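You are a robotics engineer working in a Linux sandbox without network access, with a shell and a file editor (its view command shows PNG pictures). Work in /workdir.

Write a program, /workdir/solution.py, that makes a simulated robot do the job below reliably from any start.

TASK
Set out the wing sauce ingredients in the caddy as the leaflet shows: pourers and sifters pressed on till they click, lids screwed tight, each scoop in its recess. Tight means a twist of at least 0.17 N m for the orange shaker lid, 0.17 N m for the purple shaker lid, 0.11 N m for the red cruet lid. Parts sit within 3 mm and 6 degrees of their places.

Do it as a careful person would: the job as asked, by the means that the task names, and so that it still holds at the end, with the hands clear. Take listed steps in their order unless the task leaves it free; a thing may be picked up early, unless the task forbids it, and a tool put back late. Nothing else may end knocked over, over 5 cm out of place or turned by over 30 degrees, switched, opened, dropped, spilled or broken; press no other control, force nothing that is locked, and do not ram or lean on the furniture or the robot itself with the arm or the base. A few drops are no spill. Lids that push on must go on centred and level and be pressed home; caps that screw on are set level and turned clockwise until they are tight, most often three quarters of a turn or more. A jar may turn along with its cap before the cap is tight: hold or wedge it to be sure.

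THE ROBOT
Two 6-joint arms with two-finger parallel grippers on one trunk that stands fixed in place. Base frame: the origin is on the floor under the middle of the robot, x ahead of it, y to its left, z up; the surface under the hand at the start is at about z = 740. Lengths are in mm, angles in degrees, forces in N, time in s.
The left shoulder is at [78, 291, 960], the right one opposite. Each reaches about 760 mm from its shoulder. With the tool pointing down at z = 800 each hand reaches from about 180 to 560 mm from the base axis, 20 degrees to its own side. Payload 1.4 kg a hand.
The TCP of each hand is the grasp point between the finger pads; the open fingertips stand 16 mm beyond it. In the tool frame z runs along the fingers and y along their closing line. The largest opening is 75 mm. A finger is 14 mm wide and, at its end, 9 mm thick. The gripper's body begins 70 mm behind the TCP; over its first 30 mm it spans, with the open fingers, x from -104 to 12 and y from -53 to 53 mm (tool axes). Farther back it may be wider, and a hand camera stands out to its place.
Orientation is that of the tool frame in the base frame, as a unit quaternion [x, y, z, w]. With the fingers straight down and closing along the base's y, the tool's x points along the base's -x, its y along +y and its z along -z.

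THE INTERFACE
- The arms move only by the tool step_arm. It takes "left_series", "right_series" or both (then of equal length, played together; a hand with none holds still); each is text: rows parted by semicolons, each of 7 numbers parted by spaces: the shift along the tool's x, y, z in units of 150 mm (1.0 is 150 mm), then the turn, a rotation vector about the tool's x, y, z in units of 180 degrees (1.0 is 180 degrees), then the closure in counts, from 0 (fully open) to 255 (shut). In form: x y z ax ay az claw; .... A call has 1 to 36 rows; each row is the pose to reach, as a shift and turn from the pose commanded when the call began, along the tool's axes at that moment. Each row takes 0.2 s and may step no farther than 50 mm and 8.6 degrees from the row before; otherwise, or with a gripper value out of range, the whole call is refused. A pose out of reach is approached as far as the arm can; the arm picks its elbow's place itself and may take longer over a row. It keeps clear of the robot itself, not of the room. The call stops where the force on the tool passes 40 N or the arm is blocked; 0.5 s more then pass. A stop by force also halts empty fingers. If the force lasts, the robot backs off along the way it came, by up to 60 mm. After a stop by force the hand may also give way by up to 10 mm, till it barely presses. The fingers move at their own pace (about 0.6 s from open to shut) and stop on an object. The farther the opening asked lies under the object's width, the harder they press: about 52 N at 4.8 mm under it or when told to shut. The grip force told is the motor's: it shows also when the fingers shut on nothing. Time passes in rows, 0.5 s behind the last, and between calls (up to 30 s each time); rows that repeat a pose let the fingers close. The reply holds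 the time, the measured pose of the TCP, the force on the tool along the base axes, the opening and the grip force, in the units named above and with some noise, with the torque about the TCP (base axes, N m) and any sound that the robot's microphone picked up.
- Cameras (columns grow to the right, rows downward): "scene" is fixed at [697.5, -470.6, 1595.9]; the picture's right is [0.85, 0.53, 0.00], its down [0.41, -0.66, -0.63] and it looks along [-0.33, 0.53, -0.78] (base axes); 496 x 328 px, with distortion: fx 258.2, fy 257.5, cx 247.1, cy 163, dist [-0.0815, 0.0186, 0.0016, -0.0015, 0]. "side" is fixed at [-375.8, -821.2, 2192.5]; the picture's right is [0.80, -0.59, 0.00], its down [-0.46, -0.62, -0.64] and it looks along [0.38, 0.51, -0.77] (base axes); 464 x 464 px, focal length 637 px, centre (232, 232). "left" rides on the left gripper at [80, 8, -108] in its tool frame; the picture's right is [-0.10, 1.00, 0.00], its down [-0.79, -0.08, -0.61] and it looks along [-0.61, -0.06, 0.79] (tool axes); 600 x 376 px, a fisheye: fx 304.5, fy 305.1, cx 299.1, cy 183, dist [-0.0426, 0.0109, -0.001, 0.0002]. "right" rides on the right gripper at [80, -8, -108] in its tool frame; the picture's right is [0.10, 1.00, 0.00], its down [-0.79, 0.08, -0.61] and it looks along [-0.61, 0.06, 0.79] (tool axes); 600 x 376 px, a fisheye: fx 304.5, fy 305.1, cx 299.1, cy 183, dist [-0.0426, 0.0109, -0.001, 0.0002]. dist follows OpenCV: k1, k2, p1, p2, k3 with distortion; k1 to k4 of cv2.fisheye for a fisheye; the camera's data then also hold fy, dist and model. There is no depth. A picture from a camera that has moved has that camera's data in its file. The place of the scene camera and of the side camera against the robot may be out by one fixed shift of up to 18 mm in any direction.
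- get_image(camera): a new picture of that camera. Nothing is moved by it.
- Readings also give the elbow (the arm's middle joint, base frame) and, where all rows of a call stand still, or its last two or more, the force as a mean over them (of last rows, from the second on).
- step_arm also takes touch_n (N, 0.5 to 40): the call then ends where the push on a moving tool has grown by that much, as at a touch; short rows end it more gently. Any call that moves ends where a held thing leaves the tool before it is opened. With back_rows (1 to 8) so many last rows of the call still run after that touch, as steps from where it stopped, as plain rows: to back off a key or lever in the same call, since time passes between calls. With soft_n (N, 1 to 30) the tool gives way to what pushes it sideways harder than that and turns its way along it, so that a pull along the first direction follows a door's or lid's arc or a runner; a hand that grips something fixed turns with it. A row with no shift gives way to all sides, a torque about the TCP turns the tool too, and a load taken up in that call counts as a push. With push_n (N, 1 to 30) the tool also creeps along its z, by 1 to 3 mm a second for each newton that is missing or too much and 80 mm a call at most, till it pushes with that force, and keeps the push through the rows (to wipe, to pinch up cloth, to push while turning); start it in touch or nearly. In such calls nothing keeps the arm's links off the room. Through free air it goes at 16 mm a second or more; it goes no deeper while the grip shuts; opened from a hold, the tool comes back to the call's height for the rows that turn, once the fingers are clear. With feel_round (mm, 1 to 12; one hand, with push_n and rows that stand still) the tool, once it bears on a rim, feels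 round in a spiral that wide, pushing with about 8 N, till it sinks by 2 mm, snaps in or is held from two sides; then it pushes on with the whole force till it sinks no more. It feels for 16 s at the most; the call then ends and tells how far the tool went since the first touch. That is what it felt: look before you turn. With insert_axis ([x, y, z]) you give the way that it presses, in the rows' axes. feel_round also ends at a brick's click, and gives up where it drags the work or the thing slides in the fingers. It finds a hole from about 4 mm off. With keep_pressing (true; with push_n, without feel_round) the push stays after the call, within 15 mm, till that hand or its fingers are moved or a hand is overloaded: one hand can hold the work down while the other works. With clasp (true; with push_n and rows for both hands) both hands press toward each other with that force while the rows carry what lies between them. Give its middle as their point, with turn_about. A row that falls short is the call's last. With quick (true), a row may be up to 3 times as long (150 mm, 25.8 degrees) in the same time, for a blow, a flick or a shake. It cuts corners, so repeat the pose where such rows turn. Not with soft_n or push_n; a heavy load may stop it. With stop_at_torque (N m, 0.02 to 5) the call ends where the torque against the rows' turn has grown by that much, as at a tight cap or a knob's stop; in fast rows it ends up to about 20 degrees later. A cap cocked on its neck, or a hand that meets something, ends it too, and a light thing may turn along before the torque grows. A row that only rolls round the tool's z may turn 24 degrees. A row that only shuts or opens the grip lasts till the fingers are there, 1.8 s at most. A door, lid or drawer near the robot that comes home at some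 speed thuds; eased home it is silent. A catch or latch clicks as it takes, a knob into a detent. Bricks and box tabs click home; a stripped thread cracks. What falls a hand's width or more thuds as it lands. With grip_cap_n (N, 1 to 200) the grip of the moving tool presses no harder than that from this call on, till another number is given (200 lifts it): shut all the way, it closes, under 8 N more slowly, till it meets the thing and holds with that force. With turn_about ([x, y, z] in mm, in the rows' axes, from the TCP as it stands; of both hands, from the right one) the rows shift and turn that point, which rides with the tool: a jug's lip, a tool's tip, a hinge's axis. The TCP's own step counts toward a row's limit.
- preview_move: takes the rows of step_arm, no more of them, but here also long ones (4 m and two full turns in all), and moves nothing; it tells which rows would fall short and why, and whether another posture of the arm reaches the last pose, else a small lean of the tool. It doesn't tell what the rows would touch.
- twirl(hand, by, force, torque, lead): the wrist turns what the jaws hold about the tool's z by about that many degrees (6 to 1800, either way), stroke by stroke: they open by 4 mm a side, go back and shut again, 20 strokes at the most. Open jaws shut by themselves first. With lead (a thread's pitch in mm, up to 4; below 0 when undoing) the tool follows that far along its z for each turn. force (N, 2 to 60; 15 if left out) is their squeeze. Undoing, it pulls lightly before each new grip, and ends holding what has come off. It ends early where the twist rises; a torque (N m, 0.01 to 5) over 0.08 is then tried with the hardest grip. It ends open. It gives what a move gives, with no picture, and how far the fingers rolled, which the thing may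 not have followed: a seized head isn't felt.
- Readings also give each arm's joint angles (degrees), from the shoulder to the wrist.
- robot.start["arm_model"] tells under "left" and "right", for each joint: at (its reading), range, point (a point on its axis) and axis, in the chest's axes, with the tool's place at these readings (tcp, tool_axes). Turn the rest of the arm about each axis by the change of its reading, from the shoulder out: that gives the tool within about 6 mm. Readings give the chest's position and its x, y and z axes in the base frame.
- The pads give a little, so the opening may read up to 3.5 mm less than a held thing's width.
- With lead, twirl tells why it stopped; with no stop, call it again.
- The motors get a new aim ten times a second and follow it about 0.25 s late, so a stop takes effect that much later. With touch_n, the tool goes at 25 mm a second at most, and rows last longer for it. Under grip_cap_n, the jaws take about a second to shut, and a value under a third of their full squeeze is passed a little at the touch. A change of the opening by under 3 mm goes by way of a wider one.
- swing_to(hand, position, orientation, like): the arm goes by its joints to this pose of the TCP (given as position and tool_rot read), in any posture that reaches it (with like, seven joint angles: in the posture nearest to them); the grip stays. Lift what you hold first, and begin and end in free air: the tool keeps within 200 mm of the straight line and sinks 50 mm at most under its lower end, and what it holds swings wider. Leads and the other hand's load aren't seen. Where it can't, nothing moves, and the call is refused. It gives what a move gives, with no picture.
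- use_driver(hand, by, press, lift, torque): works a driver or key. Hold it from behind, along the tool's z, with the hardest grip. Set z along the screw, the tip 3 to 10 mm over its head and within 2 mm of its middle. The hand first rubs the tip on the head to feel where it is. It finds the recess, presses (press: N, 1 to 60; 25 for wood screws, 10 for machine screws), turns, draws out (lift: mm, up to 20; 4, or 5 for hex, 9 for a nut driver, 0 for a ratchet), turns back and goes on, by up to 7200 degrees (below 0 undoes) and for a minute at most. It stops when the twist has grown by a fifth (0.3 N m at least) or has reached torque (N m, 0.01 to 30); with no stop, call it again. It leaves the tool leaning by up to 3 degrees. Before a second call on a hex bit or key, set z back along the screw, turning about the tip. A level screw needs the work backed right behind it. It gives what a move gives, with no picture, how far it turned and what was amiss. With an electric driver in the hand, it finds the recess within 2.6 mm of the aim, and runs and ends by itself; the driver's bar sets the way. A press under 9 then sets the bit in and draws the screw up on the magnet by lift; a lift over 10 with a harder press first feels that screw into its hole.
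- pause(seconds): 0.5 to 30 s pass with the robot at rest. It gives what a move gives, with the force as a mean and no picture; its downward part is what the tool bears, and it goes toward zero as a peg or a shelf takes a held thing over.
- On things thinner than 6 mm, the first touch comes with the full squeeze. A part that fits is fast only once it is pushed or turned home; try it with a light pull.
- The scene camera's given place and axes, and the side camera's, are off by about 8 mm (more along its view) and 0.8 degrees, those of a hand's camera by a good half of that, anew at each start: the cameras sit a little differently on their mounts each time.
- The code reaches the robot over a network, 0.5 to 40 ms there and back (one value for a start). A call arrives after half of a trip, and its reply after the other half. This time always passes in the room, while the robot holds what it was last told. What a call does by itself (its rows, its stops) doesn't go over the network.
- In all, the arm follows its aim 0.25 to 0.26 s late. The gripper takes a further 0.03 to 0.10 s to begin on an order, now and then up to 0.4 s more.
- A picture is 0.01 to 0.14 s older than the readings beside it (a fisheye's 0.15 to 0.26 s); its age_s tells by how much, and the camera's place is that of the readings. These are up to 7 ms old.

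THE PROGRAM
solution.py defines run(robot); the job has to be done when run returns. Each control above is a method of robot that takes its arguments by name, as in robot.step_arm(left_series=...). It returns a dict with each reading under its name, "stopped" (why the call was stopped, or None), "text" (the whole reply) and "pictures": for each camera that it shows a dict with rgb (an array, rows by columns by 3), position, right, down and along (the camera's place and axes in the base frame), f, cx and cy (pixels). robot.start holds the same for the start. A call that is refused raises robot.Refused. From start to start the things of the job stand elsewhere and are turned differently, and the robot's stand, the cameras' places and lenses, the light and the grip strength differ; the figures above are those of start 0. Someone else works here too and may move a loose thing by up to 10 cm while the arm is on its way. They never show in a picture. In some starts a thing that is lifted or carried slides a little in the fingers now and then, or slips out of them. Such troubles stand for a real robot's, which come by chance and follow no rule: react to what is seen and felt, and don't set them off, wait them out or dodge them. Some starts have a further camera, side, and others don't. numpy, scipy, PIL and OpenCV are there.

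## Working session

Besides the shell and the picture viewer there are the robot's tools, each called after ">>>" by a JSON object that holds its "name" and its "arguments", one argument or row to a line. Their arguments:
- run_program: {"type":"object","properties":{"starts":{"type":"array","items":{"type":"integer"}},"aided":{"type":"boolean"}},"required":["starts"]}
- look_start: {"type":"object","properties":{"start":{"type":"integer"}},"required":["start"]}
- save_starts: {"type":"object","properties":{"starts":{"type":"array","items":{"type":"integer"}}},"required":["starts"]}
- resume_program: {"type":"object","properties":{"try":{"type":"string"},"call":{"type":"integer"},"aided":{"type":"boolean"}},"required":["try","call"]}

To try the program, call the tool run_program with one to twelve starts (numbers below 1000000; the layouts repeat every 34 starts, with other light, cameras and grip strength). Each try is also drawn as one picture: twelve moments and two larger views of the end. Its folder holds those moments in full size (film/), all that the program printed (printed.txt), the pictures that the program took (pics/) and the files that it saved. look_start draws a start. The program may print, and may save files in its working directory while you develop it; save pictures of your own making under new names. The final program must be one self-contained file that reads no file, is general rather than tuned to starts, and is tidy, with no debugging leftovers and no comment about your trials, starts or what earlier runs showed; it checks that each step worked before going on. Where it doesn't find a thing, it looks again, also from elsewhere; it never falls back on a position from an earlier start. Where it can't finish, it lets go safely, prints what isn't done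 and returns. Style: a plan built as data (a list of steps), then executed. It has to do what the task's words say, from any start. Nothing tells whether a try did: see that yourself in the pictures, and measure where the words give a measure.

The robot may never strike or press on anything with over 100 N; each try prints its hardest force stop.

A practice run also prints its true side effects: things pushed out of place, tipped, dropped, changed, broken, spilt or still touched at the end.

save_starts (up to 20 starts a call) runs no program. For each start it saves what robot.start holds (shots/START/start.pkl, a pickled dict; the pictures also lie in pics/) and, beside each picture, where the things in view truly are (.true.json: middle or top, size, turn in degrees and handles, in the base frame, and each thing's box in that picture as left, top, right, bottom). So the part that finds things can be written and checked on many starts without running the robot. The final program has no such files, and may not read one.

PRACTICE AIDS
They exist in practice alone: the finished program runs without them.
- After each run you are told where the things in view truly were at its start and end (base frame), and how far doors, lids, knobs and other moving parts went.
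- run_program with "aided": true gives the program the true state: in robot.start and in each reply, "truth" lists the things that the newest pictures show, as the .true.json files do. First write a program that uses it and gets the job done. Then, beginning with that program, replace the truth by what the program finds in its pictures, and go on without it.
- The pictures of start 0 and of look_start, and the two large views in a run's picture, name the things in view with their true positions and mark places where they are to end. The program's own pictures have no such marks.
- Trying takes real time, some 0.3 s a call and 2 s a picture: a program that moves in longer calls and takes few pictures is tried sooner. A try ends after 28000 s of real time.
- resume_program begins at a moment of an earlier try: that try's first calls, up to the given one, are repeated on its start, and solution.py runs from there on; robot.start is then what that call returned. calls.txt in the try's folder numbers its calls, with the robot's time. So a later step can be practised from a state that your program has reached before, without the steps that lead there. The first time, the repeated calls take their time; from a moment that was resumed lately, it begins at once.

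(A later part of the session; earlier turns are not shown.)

```bash
cd /workdir && cat src/02_shapes.py src/03_calibration.py src/04_arm.py src/05_planning.py
```

```text
# ---------------------------------------------------------------------------- shapes


@dataclass(frozen=True)
class Block:
    """An upright prism with rounded corners; its foot is narrower all round by taper."""
    width: float
    depth: float
    corner: float
    low: float
    high: float
    x: float = 0.0
    y: float = 0.0
    taper: float = 0.0

    def distance(self, points):
        """Signed distance of points from the block."""
        height = points[..., 2]
        over_x = np.abs(points[..., 0] - self.x) - self.width / 2 + self.corner
        over_y = np.abs(points[..., 1] - self.y) - self.depth / 2 + self.corner
        side = np.hypot(np.maximum(over_x, 0), np.maximum(over_y, 0)) - self.corner
        side += np.minimum(np.maximum(over_x, over_y), 0)
        if self.taper:
            side += self.taper * np.clip((self.high - height) / (self.high - self.low), 0, 1)
        level = np.maximum(self.low - height, height - self.high)
        return np.hypot(np.maximum(side, 0), np.maximum(level, 0)) + np.minimum(np.maximum(side, level), 0)

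    def outline(self, count):
        """Points spread evenly round the top face, and their outward normals."""
        a, b = self.width / 2 - self.corner, self.depth / 2 - self.corner
        arc = np.pi / 2 * self.corner + 1e-6
        marks = np.cumsum([0, 2 * b, arc, 2 * a, arc, 2 * b, arc, 2 * a, arc]) + 1e-9 * np.arange(9)
        way = (np.arange(count) + 0.5) / count * marks[-1]
        angle = np.interp(way, marks, np.pi / 2 * np.array([0, 0, 1, 1, 2, 2, 3, 3, 4]))
        normal = np.stack([np.cos(angle), np.sin(angle), 0 * angle], -1)
        core = np.stack([np.interp(way, marks, a * np.array([1, 1, 1, -1, -1, -1, -1, 1, 1])) + self.x,
                         np.interp(way, marks, b * np.array([-1, 1, 1, 1, 1, -1, -1, -1, -1])) + self.y,
                         np.full(count, self.high)], -1)
        return core + self.corner * normal, normal

    def rim(self, count, step=(0, 0, 0), weight=1.0):
        places, normal = self.outline(count)
        return Edges.of(places, np.cross(UP, normal), -normal, step, weight)

    def foot(self, count, eye, step=(0, 0, 0), weight=1.0):
        """The part of the lower edge that faces the eye."""
        places, normal = self.outline(count)
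        places = places - self.taper * normal - (self.high - self.low) * UP
        return Edges.of(places, np.cross(UP, normal), -normal, step, weight)[self.facing(count, eye) > 0]

    def facing(self, count, eye):
        places, normal = self.outline(count)
        return ((eye - places) * (normal - UP * self.taper / (self.high - self.low))).sum(1)

    def limbs(self, count, eye, step=(0, 0, 0), weight=1.0):
        """The upright edges of the silhouette."""
        places, normal = self.outline(120)
        facing = self.facing(120, eye) > 0
        turning = np.flatnonzero(facing != np.roll(facing, 1))
        down = -self.taper * normal[turning] - (self.high - self.low) * UP
        part = np.linspace(0.12, 0.88, count)[:, None, None]
        return Edges.of((places[turning] + part * down).reshape(-1, 3), np.tile(unit(down), (count, 1)),
                        np.tile(-normal[turning], (count, 1)), step, weight)

    def crosses(self, eye, points, margin=0.0, beyond=False):
        """Whether the block lies between the eye and each point (or on the ray behind it)."""
        way = points - eye
        rise = np.where(np.abs(way[:, 2]) < 1e-6, 1e-6, way[:, 2])
        ends = (np.array([[self.low - margin], [self.high + margin]]) - eye[2]) / rise
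        near, far = np.clip(np.sort(ends, 0), *((1, 3) if beyond else (0, 1)))
        part = near + np.linspace(0.02, 0.98, 10)[:, None] * (far - near)
        return (far > near) & (self.distance(eye + part[..., None] * way).min(0) < margin)


def disc(diameter, low, high, **more):
    return Block(diameter, diameter, diameter / 2, low, high, **more)


def square(side, corner, low, high, **more):
    return Block(side, side, corner, low, high, **more)


# The caddy's frame: origin under its middle, x along the row of wells, y toward the wells.
DECK_Z, RIM_Z, STEP_Y, WELL_Y, LABEL_Y, BOWL_Y, FOOT_Y = 18.0, 33.8, 40.0, 74.2, 31.3, -1.8, -95.8
COLUMNS = (-125.9, -63.9, -2.9, 63.1, 129.1)
CADDY_BLOCKS = (Block(324, 220, 0, 0, DECK_Z), Block(324, 70, 0, 0, RIM_Z, y=75))
WELLS = tuple(square(side, corner, 0, RIM_Z, x=x, y=WELL_Y) for x, side, corner in
              zip(COLUMNS, (43.6, 48.7, 43.9, 52.7, 46.8), (21.8, 24.35, 7, 7, 7)))
LABELS = tuple(Block(56.6, 13.8, 0, 0, DECK_Z, x=x, y=LABEL_Y) for x in COLUMNS)
LABEL_STEPS = ((-1, -0.3, 0.5), (-1, -0.2, 0), (-0.5, -1, -0.5), (-1, -0.9, 0.3), (-0.5, -1, -0.5))
RECESSES = tuple(disc(size, 0, DECK_Z, x=x, y=y) for x, bowl in zip(COLUMNS[1:], (33.4, 24.5, 29.2, 40.8))
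                 for size, y in ((bowl, BOWL_Y), (12.0, FOOT_Y)))
DARKER = (-1, -1, -0.6)


def caddy_edges(eye):
    parts = [label.rim(28, step) for label, step in zip(LABELS, LABEL_STEPS)]
    parts += [well.rim(28, DARKER) for well in WELLS]
    parts += [recess.rim(18 if recess.width > 20 else 10, DARKER) for recess in RECESSES]
    deck = CADDY_BLOCKS[0].rim(90, weight=0.5)
    parts += [deck[deck.places[:, 1] < STEP_Y], CADDY_BLOCKS[1].rim(70, weight=0.5)]
    edges = Edges.join(parts)
    return edges[(edges.places[:, 2] > DECK_Z) | ~CADDY_BLOCKS[1].crosses(eye, edges.places, 0.7)]


# A finger's outline in the tool's frame, y counted outward from its pad.
FINGER_FRONT = np.array([[6.5, 2.3, 15.45], [7.05, 6.45, -10.7], [7.5, 23.15, -52.45]])
FINGER_BACK = np.array([[-7.0, 0, 15.5], [-17.7, 0, 3.3], [-52.9, 1.7, -40.0]])
FINGER_ROOT = np.array([[9, 0, -62], [9, 25, -62], [-70, 0, -62], [-70, 25, -62], [-20, 23, -48]])


def on_finger(points, side, opening):
    return (points + [-0.5, opening / 2, -3.4]) * [1, side, 1]


def finger_edges(opening):
    parts = []
    for side in (-1, 1):
        front, back = on_finger(FINGER_FRONT, side, opening), on_finger(FINGER_BACK, side, opening)
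        for line, count, inward in ((front[:2], 12, -side), (front[1:], 14, -side), (back[:2], 5, side),
                                    (back[1:], 17, side)):
            places = line[0] + np.linspace(0.1, 0.8 if inward == side else 0.9, count)[:, None] * (line[1] - line[0])
            parts.append(Edges.of(places, unit(line[1] - line[0]), (0, inward, 0), (-1, -1, -1)))
        tip = on_finger(np.array([[7.0, 0.7, 15.7]]), side, opening)
        parts.append(Edges.of(tip, (0, 1, 0), (0, 0, -1), (-1, -1, -1), 4.0))
    return Edges.join(parts)


def gripper_hulls(opening):
    """Corner points of the convex pieces of the gripper that its camera sees."""
    front, back = FINGER_FRONT, FINGER_BACK
    pieces = [np.vstack([front[:2], back[:2], [[7, 0, 16], [7, 0, -11], [-29, 0, -11]]]),
              np.vstack([front[1:], back[2:], FINGER_ROOT, [[7, 0, -11], [-29, 0, -11]]])]
    hulls = [on_finger(piece, side, opening) for piece in pieces for side in (-1, 1)]
    bar = np.array([[x, y, z] for x in (9, -20) for y in (-40, 25) for z in (-60, -70)])
    body = np.array([[x, y, z] for x in (12, -60) for y in (-54, 54) for z in (-70, -95)])
    return hulls + [on_finger(bar, -1, opening), body]

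# ---------------------------------------------------------------------------- calibration

# How the true arm may differ from its readings: (count, deviation) of each kind of error.
ARM_ERRORS = {"base_shift": (3, 5.0), "base_lean": (2, 0.8), "zero": (6, 2.0), "sag": (3, 0.8), "slack": (6, 0.12),
              "length": (3, 0.7), "lens_shift": (3, 4.0), "lens_turn": (3, 0.35), "drift": (6, 0.07)}
ERROR_SIGMA = np.concatenate([[sigma] * count for count, sigma in ARM_ERRORS.values()])
ERROR_SPLITS = np.cumsum([count for count, _ in ARM_ERRORS.values()])[:-1]


def true_camera(hand, q, play, errors):
    """Where a hand's camera truly is at these joint readings; play is the side each gear lies on."""
    e, side = dict(zip(ARM_ERRORS, np.split(errors, ERROR_SPLITS, -1))), SIDE[hand]
    tool, chain = forward(hand, q)
    elbow, wrist, gripper = (norm((place - chain[..., 0, :])[..., :2])
                             for place in (chain[..., 1, :], chain[..., 2, :], apply(tool, (-44, 0, -110))))
    elbow = elbow * np.sign(q[..., 1])
    levers = np.stack([(gripper + 0.9 * wrist + 1.2 * elbow) / 1000, (gripper + 0.9 * wrist - 1.9 * elbow) / 500,
                       (gripper - wrist) / 100], -1)
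    q = q + e["zero"] + e["slack"] * play + e["drift"]
    q[..., 1:4] += e["sag"] * levers
    rot = rx(e["base_lean"][..., 0]) @ ry(e["base_lean"][..., 1]) @ rz(-side * q[..., 0])
    place = shoulder(hand) + e["base_shift"] + rot @ [20.0, 0, 0]
    for k, (angle, link) in enumerate(((q[..., 1], UPPER_ARM), (q[..., 2] - 90, FOREARM), (q[..., 3] - 90, WRIST))):
        rot = rot @ ry(angle)
        place = place + rot @ link + e["length"][..., k:k + 1] * (rot @ unit(np.array(link)))
    rot = rot @ rx(side * (q[..., 4] - 90)) @ rz(side * q[..., 5])
    return pose(rot @ DOWN, place + rot @ HAND) @ nominal_mount(hand) @ pose(turn(e["lens_turn"]), e["lens_shift"])


class Calibration:
    """A Kalman filter over both arms' errors and the caddy's place, fed by pictures of the caddy."""

    def __init__(self):
        size = len(ERROR_SIGMA)
        self.part = {hand: slice(k * size, (k + 1) * size) for k, hand in enumerate(SIDE)}
        self.sigma = np.r_[ERROR_SIGMA, ERROR_SIGMA, 300.0, 300.0, 90.0]
        self.state, self.covariance = np.zeros(len(self.sigma)), np.diag(self.sigma ** 2)
        self.mount = {hand: nominal_mount(hand) for hand in SIDE}
        self.last = {}

    @staticmethod
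    def _caddy(state):
        return pose(rz(state[..., -1]), np.stack([state[..., -3], state[..., -2], TABLE_Z + 0 * state[..., -1]], -1))

    @property
    def caddy(self):
        return self._caddy(self.state)

    def camera(self, hand, q, play):
        return true_camera(hand, q, play, self.state[self.part[hand]])

    def tool(self, hand, q, play):
        return self.camera(hand, q, play) @ inverse(self.mount[hand])

    def travel(self, hand, q):
        """The small errors that no model explains fade and come anew as the arm moves."""
        moved = np.abs(q - self.last.get(hand, q))
        keep = np.exp(-moved / 8 - norm(moved) / 40)
        drift = np.arange(self.part[hand].stop - 6, self.part[hand].stop)
        self.state[drift] *= keep
        self.covariance[drift] *= keep[:, None]
        self.covariance[:, drift] *= keep
        self.covariance[drift, drift] += (1 - keep ** 2) * self.sigma[drift] ** 2 + 0.01 ** 2
        self.last[hand] = q

    def loosen(self, shift_by, turn_by):
        """The caddy may have moved by about this much."""
        self.covariance[-3:, -3:] += np.diag(np.square([shift_by, shift_by, turn_by]))

    def _view(self, shot, around):
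        """The caddy in the camera's frame at a state, and how its twist goes with the state."""
        states = around + np.vstack([np.zeros(len(around)), 1e-3 * np.eye(len(around))])
        views = inverse(true_camera(shot.hand, shot.joints, shot.play, states[:, self.part[shot.hand]]))
        views = views @ self._caddy(states)
        return views[0], twist(inverse(views[0]) @ views[1:]).T / 1e-3

    def expect(self, shot):
        self.travel(shot.hand, shot.joints)
        view, slope = self._view(shot, self.state)
        return view, slope @ self.covariance @ slope.T

    def update(self, shot, fit, around=None):
        self.travel(shot.hand, shot.joints)
        around = self.state if around is None else around
        view, slope = self._view(shot, around)
        miss = twist(inverse(view) @ fit.frame) - slope @ (self.state - around)
        noise = 2 * np.linalg.inv(fit.information + 1e-4 * np.eye(6))
        gain = self.covariance @ slope.T @ np.linalg.inv(slope @ self.covariance @ slope.T + noise)
        self.state = self.state + gain @ miss
        self.covariance = self.covariance - gain @ slope @ self.covariance
        self.covariance = (self.covariance + self.covariance.T) / 2

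    def start_over(self, sightings):
        """Solves anew from (shot, fit) pairs, however far the arms are out."""
        caddy = sightings[0][0].camera @ sightings[0][1].frame
        around = np.r_[np.zeros(len(self.sigma) - 3), caddy[:2, 3], yaw_of(caddy)]
        for _ in range(3):
            self.state = np.r_[np.zeros(len(around) - 3), around[-3:]]
            self.covariance, self.last = np.diag(self.sigma ** 2), {}
            for shot, fit in sightings:
                self.update(shot, fit, around)
            around = self.state


def cover_gripper(shot, mount, margin=2.5):
    """Marks the pixels that the hand's own gripper covers."""
    shot.clear = shot.lit.astype(np.uint8)
    part = np.linspace(0, 1, 5)[:, None, None, None]
    for hull in gripper_hulls(shot.opening):
        points = (hull[:, None] + part * (hull[None] - hull[:, None])).reshape(-1, 3)
        corners = cv2.convexHull(np.round(8 * shot.project(apply(inverse(mount), points))).astype(np.int32))
        cv2.fillConvexPoly(shot.clear, corners, 0, shift=3)
        cv2.polylines(shot.clear, [corners], True, 0, int(2 * margin), shift=3)


def find_mount(shots):
    """The camera's true place on the gripper, from the fingers' outlines in some of its pictures."""
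    nominal, total, moment = nominal_mount(shots[0].hand), np.zeros((6, 6)), np.zeros(6)
    sigma = np.array([5, 4, 5, 0.3, 0.3, 0.3])
    shots = [copy(shot) for shot in shots]
    for shot in shots:
        shot.clear = shot.lit.astype(np.uint8)
    fits = [locate(shot, lambda eye: finger_edges(shot.opening), inverse(nominal), sigma) for shot in shots]
    best = max(fit.support for fit in fits)
    for fit in fits:
        if fit.support > best - 0.12:
            total += fit.information
            moment += fit.information @ twist(nominal @ fit.frame)
    return inverse(from_twist(np.linalg.solve(total + 1e-6 * np.eye(6), moment))) @ nominal


def find_caddy(shot, hidden=None):
    """Looks for the caddy anywhere in a picture, even before the arm is calibrated."""
    grid, best = Grid(60, 830, -270, 500, 3.0), None
    edges = caddy_edges(np.array([0, 0, 1000.0]))
    for _, frame in sweep(shot, edges, grid, TABLE_Z, np.arange(0, 360, 4), 1.5, 6):
        frame = inverse(shot.camera) @ frame
        ray = unit(inverse(frame)[:3, 3])
        covariance = np.diag(np.square([4, 4, 4, 3, 3, 2.0]))
        covariance[:3, :3] += 15 ** 2 * np.outer(ray, ray)
        for part in (1, 0.5, 0.2):
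            fit = locate(shot, caddy_edges, frame, part * covariance, hidden)
            frame = fit.frame
        if fit.seen > 0.35 and (best is None or fit.support > best.support):
            best = fit
        if best is not None and best.support > 0.72:
            break
    return best if best is not None and best.support > 0.6 else None
# ---------------------------------------------------------------------------- arms

CALL_ROWS = 36
STIFFNESS = np.radians([80.0, 80.0, 80.0, 10.0, 10.0, 10.0])


class Arm:
    """Moves one arm. Poses are true ones: the calibration turns them into readings and back."""

    def __init__(self, robot, hand, calibration):
        self.robot, self.hand, self.calibration = robot, hand, calibration
        self.closure, self.play, self.joints, self.heard = 0, np.zeros(6), None, ""
        self.read(robot.start)
        self.command = self.joints
        self.bias = np.zeros(6)

    def read(self, reply):
        hand = self.hand
        reading = pose(Rotation.from_quat(reply[hand + "_tool_rot"]).as_matrix(), reply[hand + "_position"])
        self.opening, self.squeeze = reply[hand + "_width"], reply[hand + "_grasp_force"]
        self.force = np.array(reply.get(hand + "_mean force", reply[hand + "_contact_force"]), float)
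        self.moment = np.array(reply[hand + "_moment"], float)
        self.heard += " ".join(str(value) for key, value in reply.items() if "sound" in key or "heard" in key)
        self.pass_through(joints_for(hand, reading))

    def pass_through(self, joints):
        """Keeps track of the side of its play on which each gear lies."""
        if self.joints is not None:
            self.play = np.clip(self.play + (joints - self.joints) / 0.25, -1, 1)
        self.joints = joints

    @property
    def tool(self):
        return self.calibration.tool(self.hand, self.joints, self.play)

    def joints_at(self, tools):
        """What the motors read when the tool is truly at these poses."""
        wanted = joints = joints_for(self.hand, tools)
        for _ in range(4):
            play = np.clip(self.play + (joints - self.joints) / 0.25, -1, 1)
            joints = joints + np.nan_to_num(wanted - joints_for(self.hand, self.calibration.tool(self.hand, joints, play)))
        return joints

    def jacobian(self):
        tools = forward(self.hand, self.joints + np.vstack([np.zeros(6), 1e-3 * np.eye(6)]))[0]
        turns = np.radians(turn_vector(tools[1:, :3, :3] @ tools[0, :3, :3].T))
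        return np.hstack([(tools[1:, :3, 3] - tools[0, :3, 3]) / 1000, turns]).T / np.radians(1e-3)

    def lead_for(self, force, point, torque=(0, 0, 0)):
        """How far the commands must lead the joints for the tool to push so at a point."""
        moment = np.cross((point - self.tool[:3, 3]) / 1000, force) + torque
        return self.jacobian().T @ np.r_[force, moment] / STIFFNESS

    def send(self, rows, **options):
        """Runs through rows of joint commands; tells whether all of them were run."""
        rows = np.clip(rows, JOINT_LOW, JOINT_HIGH)
        for first in range(0, len(rows), CALL_ROWS):
            part = rows[first:first + CALL_ROWS]
            steps = twist(inverse(forward(self.hand, self.command)[0]) @ forward(self.hand, part)[0])
            series = "; ".join(" ".join(f"{v:.6f}" for v in step / np.repeat([150, 180], 3)) + f" {self.closure}"
                               for step in steps)
            self.reply = reply = self.robot.step_arm(**{self.hand + "_series": series}, **options)
            whole = not reply["stopped"] and not any(key.startswith(self.hand + " hand out") for key in reply)
            for joints in part[:-1] if whole else ():
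                if norm(joints - part[-1]) > 1.5:
                    self.pass_through(joints - self.bias)
            self.read(reply)
            self.command = part[-1] if whole else self.joints + self.bias
            if not whole:
                return False
        return True

    def pace(self, rows, speed):
        """Rows along a way of joint commands: at most speed mm a second, eased at both ends."""
        rows = np.vstack([self.command, rows])
        tools = forward(self.hand, rows)[0]
        steps = twist(inverse(tools[:-1]) @ tools[1:])
        turning = min(7.5, 1.5 + speed / 25)
        lengths = np.max([norm(steps[:, :3]) / (0.2 * speed), norm(steps[:, 3:]) / turning,
                          np.abs(np.diff(rows, axis=0)).max(1) / 10], 0)
        way = np.r_[0, np.cumsum(lengths + 1e-6)]
        count = int(np.ceil(way[-1] + min(2, way[-1])))
        shares = np.minimum(np.minimum(np.arange(1, count + 1), np.arange(count, 0, -1)), 3)
        marks = way[-1] * np.cumsum(shares) / shares.sum()
        return np.stack([np.interp(marks, way, column) for column in rows.T], -1)

    def follow(self, tools, speed=200.0, rest=0, **options):
        rows = self.pace(self.joints_at(tools) + self.bias, speed)
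        return self.send(np.vstack([rows] + [rows[-1]] * rest), **options)

    def slide(self, tool, speed=100.0, rest=0, **options):
        """Straight to a pose."""
        return self.follow(between(self.tool, tool, 12)[1:], speed, rest, **options)

    def hold(self, rows=2, **options):
        return self.send(np.tile(self.command, (rows, 1)), **options)

    def settle(self, tool, within=0.7, tries=6):
        """Creeps up on a pose against sag and friction; gives the distance that is left."""
        for attempt in range(tries + 1):
            miss = twist(inverse(self.tool) @ tool)
            left = np.hypot(norm(miss[:3]), 0.8 * norm(miss[3:]))
            if left < within or attempt == tries:
                break
            self.send(self.pace([self.command + self.joints_at(tool) - self.joints], 60))
        self.bias = self.command - self.joints
        return left

    def open_to(self, width, rows=3):
        self.closure = int(np.clip(round(255 * (1 - width / 75)), 0, 255))
        self.hold(rows)

    def come_to_rest(self):
        for _ in range(4):
            before = self.tool
            self.read(self.robot.pause(seconds=0.5))
            if norm(twist(inverse(before) @ self.tool)) < 1.5:
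                break

    def look(self):
        self.come_to_rest()
        shot = Shot(self.robot.get_image(camera=self.hand)["pictures"][self.hand], self.hand, self.opening)
        self.pass_through(shot.joints)
        shot.play = self.play
        cover_gripper(shot, self.calibration.mount[self.hand])
        return shot
# ---------------------------------------------------------------------------- planning

# The hand as balls (x, y, z, radius) in the tool's frame; a finger's y counts from its pad.
FINGER_BALLS = np.array([[2.5, 4.5, 11.3, 4.5], [-2.5, 4.5, 11.3, 4.5], [2.5, 4.5, 3, 4.5], [-11, 4.5, 0, 4.5],
                         [2.5, 5, -7, 5], [-9, 5, -9, 5], [-20, 5, -11, 5], [0, 6, -20, 7], [-14, 6, -21, 7],
                         [-28, 6, -23, 7], [-2, 8, -34, 9], [-20, 8, -35, 9], [-37, 8, -37, 9], [-4, 12, -53, 12],
                         [-26, 12, -53, 12], [-48, 12, -53, 12], [-66, 12, -60, 12]])
BODY_BALLS = np.array([[x, y, -79, 15] for x in (-2, -30, -60, -90) for y in (-40, -13, 13, 40)]
                      + [[-44, 0, z, 31] for z in (-115, -150, -180)] + [[x, 0, -122, 11] for x in (15, 35, 55)]
                      + [[87, 0, -118, 24]])
ROBOT_BLOCKS = (Block(400, 910, 0, 0, 864, x=-43), disc(90, 0, 1700), disc(124, 0, 1030, x=60, y=300),
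                disc(124, 0, 1030, x=60, y=-300))
PLAN_LOW, PLAN_HIGH = JOINT_LOW + [8, 8, 26, 7, 10, 8], JOINT_HIGH - [8, 8, 17, 7, 10, 8]


def hand_balls(opening):
    finger = FINGER_BALLS + [0, opening / 2, 0, 0]
    return np.vstack([finger, finger * [1, -1, 1, 1], BODY_BALLS])


def block_balls(blocks, frame):
    """Balls that fill out a thing's blocks."""
    balls = []
    for block in blocks:
        radius = min(block.width, block.depth, block.high - block.low) / 2
        spans = (block.width, block.depth, block.high - block.low)
        ticks = [np.linspace(-1, 1, 1 + int(np.ceil((span - 2 * radius) / 16))) * (span / 2 - radius) for span in spans]
        places = np.stack(np.meshgrid(*ticks), -1).reshape(-1, 3) + [block.x, block.y, (block.low + block.high) / 2]
        balls.append(np.c_[apply(frame, places), np.full(len(places), radius)])
    return np.vstack(balls)


def reach_margin(hand, tools):
    """Degrees between the joints and their limits; negative where a pose is out of reach."""
    q = joints_for(hand, tools)
    return np.nan_to_num(np.minimum(q - PLAN_LOW, PLAN_HIGH - q).min(-1), nan=-99.0)


def clearance(hand, tools, balls, obstacles, far=40.0):
    """For each pose, the least distance from the arm to the obstacles, (frame, block) each."""
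    shape, tools = tools.shape[:-2], tools.reshape(-1, 4, 4)
    q = np.nan_to_num(joints_for(hand, tools))
    elbow, wrist, cuff = np.moveaxis(forward(hand, q)[1][:, 1:], 1, 0)
    motor = cuff + 62 * (rz(-SIDE[hand] * q[:, 0]) @ ry(q[:, 1:4].sum(1) - 180))[:, :, 0]
    limbs = np.stack([motor, wrist, 0.7 * wrist + 0.3 * elbow, 0.4 * wrist + 0.6 * elbow], 1)
    places = np.concatenate([apply(tools, balls[:, :3]), limbs], 1)
    radii, least = np.r_[balls[:, 3], 40, 40, 36, 36], np.full(len(tools), far)
    lowest = (places[..., 2] - radii).min(1)
    for frame, block in obstacles:
        back = inverse(frame)
        near = block.distance(apply(back, tools[:, :3, 3])) < 330
        if frame[2, 2] > 0.99:
            near &= lowest < frame[2, 3] + block.high + far
        if near.any():
            least[near] = np.minimum(least[near], (block.distance(apply(back, places[near])) - radii).min(1))
    return least.reshape(shape)


def stance_of(hand, tool):
    """A tool pose as place, heading (from the arm's own bearing) and tilt."""
    heading = np.degrees(np.arctan2(-tool[0, 1], tool[1, 1]))
    tilt = np.degrees(np.arctan2(tool[:3, 2] @ rz(heading)[:, 0], -tool[2, 2]))
    return np.r_[tool[:3, 3], wrap(heading - bearing(hand, tool[:3, 3])), tilt]


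def tools_of(hand, stances):
    return tool_pose(stances[..., :3], stances[..., 3] + bearing(hand, stances[..., :3]), stances[..., 4])


def route(hand, start, goal, balls, obstacles, keep_tilt, margin=15.0):
    """Tool poses on a free way between two poses, by a roadmap over the table; None without one."""
    if reach_margin(hand, goal) < -4:
        return None
    ends, rng = np.array([stance_of(hand, start), stance_of(hand, goal)]), np.random.default_rng(0)
    lifted = [end + [0, 0, rise, 0, 0] for end in ends for rise in (25, 50, 85, 120, 160)]
    part = rng.uniform(0, 1, (260, 1))
    spread = np.array([90, 90, 60, 35, 0 if keep_tilt else 18]) * rng.uniform(0.2, 1.3, (260, 1))
    loose = ends[0] + part * (ends[1] - ends[0]) + [0, 0, 50, 0, 0] + spread * rng.standard_normal((260, 5))
    nodes = np.vstack([ends, lifted, loose])
    scale = np.array([1, 1, 0.6, 1.5, 2.0])
    at_ends = clearance(hand, tools_of(hand, ends), balls, obstacles)
    reach_at_ends = np.clip(reach_margin(hand, tools_of(hand, ends)).min() - 1, -20, 0)

    def free(stances):
        from_ends = norm((stances[:, None] - ends) * [1, 1, 0.3, 1.5, 2.0])
        needed = np.minimum(margin, (at_ends - 1 + 0.2 * from_ends).min(1))
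        tools = tools_of(hand, stances)
        return (reach_margin(hand, tools) > reach_at_ends) & (clearance(hand, tools, balls, obstacles) > needed)

    def leg(first, second):
        return np.linspace(nodes[first], nodes[second], 2 + int(norm((nodes[first] - nodes[second]) * scale) / 8))

    nodes = nodes[free(nodes) | (np.arange(len(nodes)) < 2)][:90]
    costs, checked = norm((nodes[:, None] - nodes) * scale) + 25, set()
    for _ in range(300):
        lengths, before = dijkstra(costs, indices=1, return_predecessors=True)
        if not np.isfinite(lengths[0]):
            break
        way = [0]
        while way[-1] != 1:
            way.append(before[way[-1]])
        legs = list(zip(way, way[1:]))
        blocked = next((pair for pair in legs if pair not in checked and not free(leg(*pair)).all()), None)
        if blocked is None:
            return tools_of(hand, np.vstack([leg(*pair)[1:] for pair in legs]))
        checked.update(legs[:legs.index(blocked)])
        costs[blocked] = costs[blocked[::-1]] = np.inf
    return None
```

```bash
cd /workdir && cat dev/rec.py dev/x_common.py dev/x4.py dev/d.py dev/shapefit.py mk.sh build.py tools/mont.py tools/layouts.py
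```

```text
import pickle,time,numpy as np
np.set_printoptions(precision=2,suppress=True,linewidth=190)
class Recorder:
    def __init__(s,robot): s._r=robot; s.start=robot.start; s.Refused=robot.Refused; s.log=[]; s.tag=''; s.truth={}; s._truth(robot.start); s.extra=[]
    def _truth(s,r):
        for t in r.get('truth') or []: s.truth[t['name']]=t
    def __getattr__(s,n):
        f=getattr(s._r,n)
        def g(**k):
            r=f(**k); s._truth(r); s.log.append((n,k,{a:b for a,b in r.items() if a not in('left','right','scene','side')},s.tag)); return r
        return g
    def save(s): pickle.dump(dict(start=s.start,log=s.log,extra=s.extra),open('log.pkl','wb'))
import sys; sys.path.insert(0,'/workdir/dev')
from rec import Recorder
def aim(h,at,dist,heading=None,tilt=0,off=20):
    heading=bearing(h,at) if heading is None else heading
    T=tool_pose([0,0,0],heading,tilt); v=np.array([80,8*SIDE[h],-108])+dist*np.array([-np.sin(np.radians(off)),0,np.cos(np.radians(off))])
    T[:3,3]=np.array(at)-T[:3,:3]@v; return T
def park(h): return tool_pose([60+250*np.cos(1.1),SIDE[h]*(300+250*np.sin(1.1)),1000],SIDE[h]*63,0)
BASIC=[(pose(),b) for b in ROBOT_BLOCKS]
def go(a,T,obs,rest=2,balls=None,speed=200):
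    W=route(a.hand,a.tool,T,hand_balls(a.opening) if balls is None else balls,obs,balls is not None)
    if W is None: print('no route',T[:3,3]); return False
    ok=a.follow(W,speed,rest)
    if not ok: print('CUT',a.reply['stopped'],[v for k,v in a.reply.items() if 'out of' in k])
    return ok
def keep(robot,tag,S,cal,**more):
    S.forget(); robot.extra.append((tag,S.hand,S.rgb.astype(np.uint8),S.focal,S.centre,S.dist,S.joints,S.play,S.opening,cal.camera(S.hand,S.joints,S.play),more))
def calibrate(robot,arms,cal,N=7,hands=SIDE):
    rng=np.random.default_rng(1); sight=[]; c=np.array([420,110,750.]); obs=BASIC+[(pose(),Block(2000,3000,0,0,890,x=1100)),(pose(),Block(400,500,0,0,1060,x=820,y=100))]
    for h in hands:
        a=arms[h]; o=[x for x in SIDE if x!=h][0]; go(arms[o],park(o),obs,0); n=0; shots=[]
        while n<N:
            at=c+[rng.uniform(-50,50),rng.uniform(-60,60),0]
            P=aim(h,at,rng.uniform(260,380),bearing(h,at)+rng.uniform(-1,1)*(80 if n%2 else 30),rng.uniform(-20,35),rng.uniform(12,25))
            if reach_margin(h,P)<0 or clearance(h,P,hand_balls(75),obs)<20: continue
            if not go(a,P,obs,1): continue
            S=a.look(); n+=1; shots.append(S); keep(robot,'cal',S,cal)
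            if n>3:
                V,cov=cal.expect(S); f=locate(S,caddy_edges,V,cov+np.diag([.5,.5,.5,.1,.1,.1])**2)
                if f.support>0.6: sight.append((S,f)); cal.update(S,f)
                if f.support<0.7 or f.surprise>3: print('cal',h,n,f.support,f.surprise)
            else:
                f=find_caddy(S)
                if f: sight.append((S,f)); cal.start_over(sight); c=cal.caddy[:3,3]+[0,0,10]
                else: print('no caddy',h,n)
        cal.mount[h]=find_mount(shots); print('mount',twist(cal.mount[h]@inverse(nominal_mount(h))))
    cal.start_over(sight); print('caddy',cal.state[-3:]); robot.extra.append(('state',cal.state.copy(),dict(cal.mount))); return sight
def true_frames(robot,cal):
    c=robot.truth['bamboo caddy']; G=cal.caddy@inverse(pose(rz(c['yaw']),[*c['centre'][:2],740]))
    return {n:G@pose(rz(t['yaw']),[*t['centre'][:2],t['foot_top_z'][0]]) for n,t in robot.truth.items()}
def true_obstacles(robot,cal,skip=()):
    F=true_frames(robot,cal)
    return BASIC+[(pose(),Block(2000,3000,0,0,744,x=1100)),(pose(),Block(400,400,0,0,1060,x=840,y=cal.caddy[1,3]))]+[(F[n],Block(*t['size'][:2],min(t['size'][:2])/2*('scoop' not in n and 'caddy' not in n),0,t['size'][2])) for n,t in robot.truth.items() if n not in skip]
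CLOSE=True
def run(robot):
    robot=Recorder(robot); cal=Calibration(); arms={h:Arm(robot,h,cal) for h in SIDE}
    try:
        calibrate(robot,arms,cal,6,['right','left']); robot.truth['red lid']=dict(centre=[452,-262,752],size=[30,30,18],yaw=0,foot_top_z=[744,762]); F=true_frames(robot,cal); obs=true_obstacles(robot,cal); rng=np.random.default_rng(0)
        high=obs+[(pose(),Block(2000,3000,0,0,880,x=1100))]
        for h,spots in (('left',[(270,300,5),(270,580,5),(560,650,25),(600,400,25),(560,130,20)]),('right',[(260,50,0),(280,-180,0),(280,-400,0),(580,-350,25),(600,-100,25)])):
            a=arms[h]
            for x,y,tl in spots:
                at=np.array([x,y,750.]); C=np.array([aim(h,at,d,None,t,off) for d in range(300,460,20) for t in range(-20,51,5) for off in (12,18,24)])
                C=C[reach_margin(h,C)>0]; C=C[clearance(h,C,hand_balls(75),high)>15]; eye=apply(C,[80,0,-108])-at
                P=C[np.argmin(np.degrees(np.arccos(unit(eye)[:,2]))+0.2*abs(norm(eye)-370))]
                if go(a,P,high,1): keep(robot,'survey',a.look(),cal)
            for n,t in (robot.truth.items() if CLOSE else ()):
                if ('cruet' in n or n.endswith('shaker'))!=(h=='left') or 'caddy' in n: continue
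                at=F[n][:3,3]+[0,0,t['size'][2]*0.55]
                for want in (15,35,60,45):
                    D=(215 if t['size'][2]>50 else 185 if 'scoop' in n else 160)
                    C=np.array([aim(h,at,d,bearing(h,at)+dh,tl,off) for d in (D,D+30,D+70) for dh in range(-80,81,20) for tl in range(-20,71,5) for off in (21,27)])
                    good=(reach_margin(h,C)>0); C=C[good]; C=C[clearance(h,C,hand_balls(75),obs)>22]
                    if not len(C): continue
                    eye=apply(C,[80,0,-108])-at; ang=np.degrees(np.arccos(unit(eye)[:,2])); P=C[np.argmin(abs(ang-want)+0.12*norm(eye)+rng.uniform(0,8,len(C)))]
                    if go(a,P,obs,1): keep(robot,n,a.look(),cal,frame=F[n])
            go(a,park(h),obs,0)
        robot.extra.append(('frames',true_frames(robot,cal)))
    finally: robot.save()
import sys,pickle,time,glob; sys.path[:0]=['/workdir','/workdir/tools','/workdir/dev']
from lib import *; from mont import mont
np.set_printoptions(precision=2,suppress=True,linewidth=170)
def mkshot(e,mount=None):
    tag,h,rgb,f,c,d,q,play,w,C,more=e
    S=Shot(dict(rgb=rgb,f=f[0],fy=f[1],cx=c[0],cy=c[1],dist=d,right=C[:3,0],down=C[:3,1],along=C[:3,2],position=C[:3,3]),h,w)
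    S.joints,S.play,S.tag,S.more=q,play,tag,more
    cover_gripper(S,mount[h] if mount else nominal_mount(h)); return S
def load(run,start='*'):
    L=pickle.load(open(glob.glob(f'/workdir/runs/{run:03d}_start{start}/log.pkl')[0],'rb')); cal=Calibration(); F=None
    for e in L['extra']:
        if e[0]=='state': cal.state,cal.mount=e[1],e[2]
        if e[0]=='frames': F=e[1]
    shots=[mkshot(e,cal.mount) for e in L['extra'] if len(e)==11]
    for S in shots:
        if S.tag=='cal': S.camera=cal.camera(S.hand,S.joints,S.play)
    return shots,cal,F
def gam(rgb,g=0.75): return (255*(np.clip(rgb,0,255)/255)**g).astype(np.uint8)
def crop(S,at,half=45,k=4,edges=None,frame=None,g=0.75):
    """pinhole view toward `at`, upright, +-half mm, k px/mm"""
    eye=S.camera[:3,3]; z=unit(at-eye); x=unit(np.cross(z,UP)+1e-6); y=np.cross(z,x); t=(np.arange(int(2*half*k))+.5)/k-half
    im=gam(sample(S.rgb,S.pixels(at+t[None,:,None]*x+t[:,None,None]*y),cv2.INTER_CUBIC),g)
    if edges is not None:
        P=apply(frame,edges.places)-eye; P=P/(P@z)[:,None]*norm(at-eye)
        for u,v in zip(P@x,P@y): cv2.circle(im,(int((u+half)*k),int((v+half)*k)),1,(0,255,0),-1)
    return im
def draw(shot,items,k=1,g=0.8):
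    im=cv2.resize(gam(shot.rgb,g),None,fx=k,fy=k,interpolation=cv2.INTER_CUBIC)
    for model,frame,*col in items:
        if frame is None: continue
        for u in shot.project(apply(frame,model(inverse(frame)[:3,3]).places)): cv2.circle(im,(int((u[0]+.5)*k),int((u[1]+.5)*k)),0 if k<2 else 1,col[0] if col else (0,255,0),-1)
    return im
from d import *
def edges_of(drawn,eye,opaque):
    parts=[]
    for b,rim,sides,foot in drawn:
        n=int(np.clip(round((b.width+b.depth)/8)*4,12,48)); own=[]
        if rim: own.append(b.rim(n,weight=rim))
        if sides: own.append(b.limbs(int(np.clip((b.high-b.low)/4+1,2,10)),eye,weight=sides))
        if foot: own.append(b.foot(n,eye,weight=foot))
        e=Edges.join(own)
        for o,*_ in drawn:
            if opaque and o is not b and o.high>b.high: e=e[~o.crosses(eye,e.places,-0.3)]
        parts.append(e)
    return Edges.join(parts)
def cruet(p,sq=False):
    return [(disc(p['neck'],p['nlow'],p['top']),1,1,1),(disc(p['bore'],0,p['top']),.5,0,0),
            (square(p['fill'],p['cr'] if sq else p['fill']/2,p['flow'],p['ftop']),1,1,1)]
def shaker(p):
    return [(disc(p['neck'],p['rtop'],p['top']),1,1,0),(disc(p['bore'],0,p['top']),1,0,0),(disc(p['ring'],p['nlow'],p['rtop']),.5,1,1),(square(p['fill'],p['cr'],p['flow'],p['ftop']),1,1,1)]
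def pourer(p): return [(disc(p['d'],0,p['h']),1,1,1),(disc(p['spout'],p['h'],p['top']),1,1,0),(disc(p['bore'],0,p['top']),1,0,0)]
def lid(p): return [(disc(p['d'],0,p['top']),1,1,1)]
def scoop(p): return [(disc(p['d'],0,p['h'],taper=p['taper']),1,1,1),(Block(p['w'],p['y0']-p['y1'],3,p['low'],p['top'],y=(p['y0']+p['y1'])/2),1,0,1)]
K={'soy cruet':(cruet,dict(neck=21,nlow=100,top=122,bore=16,fill=35,flow=4,ftop=80),()),
   'vinegar cruet':(cruet,dict(neck=27,nlow=103,top=126,bore=22,fill=40,flow=4,ftop=82),()),
   'maple cruet':(lambda p:cruet(p,1),dict(neck=24,nlow=108,top=128,bore=19,fill=39,cr=4,flow=4,ftop=88),()),
   'ginger shaker':(shaker,dict(neck=31,rtop=80,nlow=72,ring=36,top=88,bore=26,fill=36,cr=4,flow=4,ftop=58),()),
   'garlic shaker':(shaker,dict(neck=39,rtop=86,nlow=78,ring=44,top=94,bore=34,fill=45,cr=4,flow=4,ftop=62),()),
   'blue pourer':(pourer,dict(d=26,h=14,spout=14,bore=10,top=29),('d',)),'beige pourer':(pourer,dict(d=32,h=14,spout=14,bore=10,top=29),('d',)),
   'yellow sifter':(lid,dict(d=35,top=10),()),'white sifter':(lid,dict(d=43,top=10),()),'orange shaker lid':(lid,dict(d=43,top=20),()),'purple shaker lid':(lid,dict(d=51,top=20),()),'red lid':(lid,dict(d=30,top=17),())}
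for n,d,h in (('half teaspoon',24,16),('teaspoon',29,16),('half tablespoon',33,16),('tablespoon',41,19)):
    K[n+' scoop']=(scoop,dict(d=d,h=h,taper=3,w=14,y0=-d/2-9,y1=-101.5,low=h-6,top=h),('y1',))
if __name__=='__main__':
  shots=load(15)[0]+load(12)[0]; ims=[]
  for name in [n for n in K if any(a in n for a in sys.argv[1:])]:
    make,p,fixed=K[name]; op='pourer' in name or 'scoop' in name
    V=[S for S in shots if S.tag==name]; free=[k for k in p if k not in fixed and not(k=='top' and ('cruet' in name or name.endswith('shaker')))]
    model=lambda eye,p=p:edges_of(make(p),eye,op)
    off=shift(0,(113+(p['d']-24)*9/17)/2-p['d']/2,0) if 'scoop' in name else np.eye(4)
    F=[inverse(S.camera)@S.more['frame']@off for S in V]; E=list(F); ry_=2 if 'fill' in p and 'cr' in p or 'scoop' in name else .01; tl=5 if 'scoop' in name else .6
    sig=np.array([7,7,2.5,tl,.6,ry_])
    for it in range(8):
        fits=[locate(S,model,f,sig*(1 if it<2 else .4)) for S,f in zip(V,F)]; F=[f.frame for f in fits]
        H=np.eye(len(free))/3**2; g=np.zeros(len(free))
        for S,f,e0 in zip(V,fits,E):
            if f.support<0.35 or f.seen<0.6: continue
            eye=inverse(f.frame)[:3,3]; e=model(eye); uv,nrm,mot=edge_pixels(S,e,f.frame); o,st=nearest_edges(S,uv,nrm,e.step,3 if it<4 else 2); J=[]
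            for k in free:
                e2=edges_of(make({**p,k:p[k]+1e-3}),eye,op); J.append(((S.project(apply(f.frame,e2.places))-uv)*nrm).sum(1)/1e-3 if len(e2)==len(e) else 0*o)
            J=np.array(J).T; J[np.abs(J)>20]=0; B=np.einsum('nd,ndk->nk',nrm,mot); w=2*(st/(st+.06))**2/(1+(o/(1.5 if it<4 else .8))**2)*(sample(S.clear,uv,0)>0)
            P=np.diag(1/np.array([7,7,2,tl,.6,ry_])**2); A=np.linalg.inv(B.T@(B*w[:,None])+P); gb=B.T@(w*o)-P@twist(inverse(e0)@f.frame); X=J.T@(B*w[:,None])
            H+=J.T@(J*w[:,None])-X@A@X.T; g+=J.T@(w*o)-X@A@gb
        for k,dv in zip(free,np.linalg.solve(H,g)): p[k]+=np.clip(dv,-2,2)
    print(name,{k:round(float(v),1) for k,v in p.items()},np.array([f.support for f in fits]))
    for S,f in list(zip(V,fits))[1:4]:
        W=S.camera@f.frame; big='fill' in p; half=75 if big else 65 if 'scoop' in name else 35
        ims.append(crop(S,apply(W,[0,-42*('scoop' in name),p['top']/2]),half,(200 if not big else 225)/half*(0.75 if half==35 else 1),model(inverse(f.frame)[:3,3]),W))
  mont(ims,'view/a.png',6 if ims[0].shape[0]<350 else 4)
#!/bin/bash
cd /workdir; cat dev/x_common.py dev/$1.py > /tmp/extra.py; python3 build.py /tmp/extra.py; python3 -c "import ast;ast.parse(open('/workdir/solution.py').read())"
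import glob,sys
def build(extra=None,out='solution.py'):
    s=''.join(open(f).read().rstrip('\n')+'\n\n\n' for f in sorted(glob.glob('/workdir/src/*.py'))).rstrip('\n')+'\n'
    open('/workdir/lib.py','w').write(s)
    if extra: s+='\n\n'+open(extra).read()
    if out: open('/workdir/'+out,'w').write(s)
if __name__=='__main__':
    if len(sys.argv)>1 and sys.argv[1]=='lib': build(out=None)
    else: build(sys.argv[1] if len(sys.argv)>1 else None)
import cv2,numpy as np
def mont(ims,out,cols=3,scale=1,labels=None,bgr=False):
    L=[]
    for i,im in enumerate(ims):
        im=np.ascontiguousarray(im if bgr else im[...,::-1])
        if scale!=1: im=cv2.resize(im,None,fx=scale,fy=scale,interpolation=cv2.INTER_CUBIC if scale>1 else cv2.INTER_AREA)
        cv2.putText(im,str(labels[i] if labels is not None else i),(3,16),0,0.55,(0,255,255),1,cv2.LINE_AA); L.append(im)
    H=max(x.shape[0] for x in L); W=max(x.shape[1] for x in L)
    L=[np.pad(x,((0,H-x.shape[0]),(0,W-x.shape[1]),(0,0))) for x in L]
    while len(L)%cols: L.append(L[0]*0)
    cv2.imwrite(out,np.vstack([np.hstack(L[i:i+cols]) for i in range(0,len(L),cols)]))
import json,glob,pickle,cv2,numpy as np
def truth(s):
    T={}
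    for f in glob.glob(f'/workdir/shots/{s}/pics/*.true.json'):
        for t in json.load(open(f))['things']: T[t['name']]=t
    return T
if __name__=='__main__':
    names=set()
    for s in range(34):
        T=truth(s); names|=set(T)
        st=pickle.load(open(f'shots/{s}/start.pkl','rb'))
        c=T['bamboo caddy']
        print(s,c['centre'],c['yaw'],c['foot_top_z'],list(st['pictures']),st['left_position'],st['right_position'],st['chest position'],st['pictures']['scene']['position'],st['pictures']['scene']['rgb'].shape,st['pictures']['left']['rgb'].shape,st['pictures']['left']['f'])
    print(names)
    for n in sorted(names):
        A=np.array([truth(s)[n]['centre']+truth(s)[n]['size']+[truth(s)[n]['tilt']] for s in range(34) if n in truth(s)])
        print(n,len(A),A.min(0),A.max(0))
```

View /workdir/start0/pics/000_scene.png

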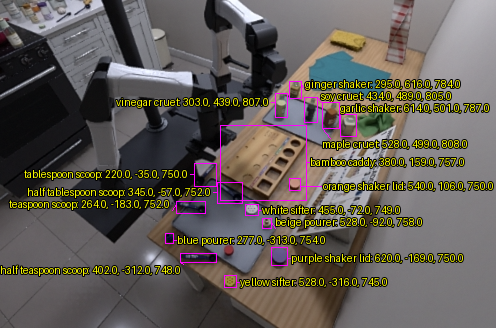

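```bash
cd /workdir && python3 build.py lib && time python3 dev/shapefit.py cruet "ginger" "garlic"
```

```text
soy cruet {'neck': 19.3, 'nlow': 100.8, 'top': 122.0, 'bore': 17.6, 'fill': 37.3, 'flow': 5.1, 'ftop': 78.2} [0.71 0.7  0.8  0.74 0.71 0.64 0.79]
vinegar cruet {'neck': 24.7, 'nlow': 101.1, 'top': 126.0, 'bore': 24.7, 'fill': 42.8, 'flow': 0.1, 'ftop': 78.6} [0.74 0.75 0.84 0.77 0.81 0.82 0.79]
maple cruet {'neck': 23.1, 'nlow': 108.0, 'top': 128.0, 'bore': 18.4, 'fill': 40.7, 'cr': 7.2, 'flow': 2.3, 'ftop': 85.7} [0.68 0.81 0.61 0.61 0.78 0.78 0.68]
ginger shaker {'neck': 29.7, 'rtop': 80.0, 'nlow': 72.0, 'ring': 36.1, 'top': 88.0, 'bore': 26.0, 'fill': 38.3, 'cr': 7.6, 'flow': 5.3, 'ftop': 61.2} [0.66 0.65 0.71 0.66 0.65 0.42 0.6 ]
garlic shaker {'neck': 37.4, 'rtop': 86.0, 'nlow': 78.0, 'ring': 43.4, 'top': 94.0, 'bore': 34.0, 'fill': 46.5, 'cr': 8.1, 'flow': 7.0, 'ftop': 66.8} [0.54 0.56 0.32 0.57 0.6  0.57 0.6 ]
real	0m30.796s
user	0m51.709s
sys	0m2.388s
```

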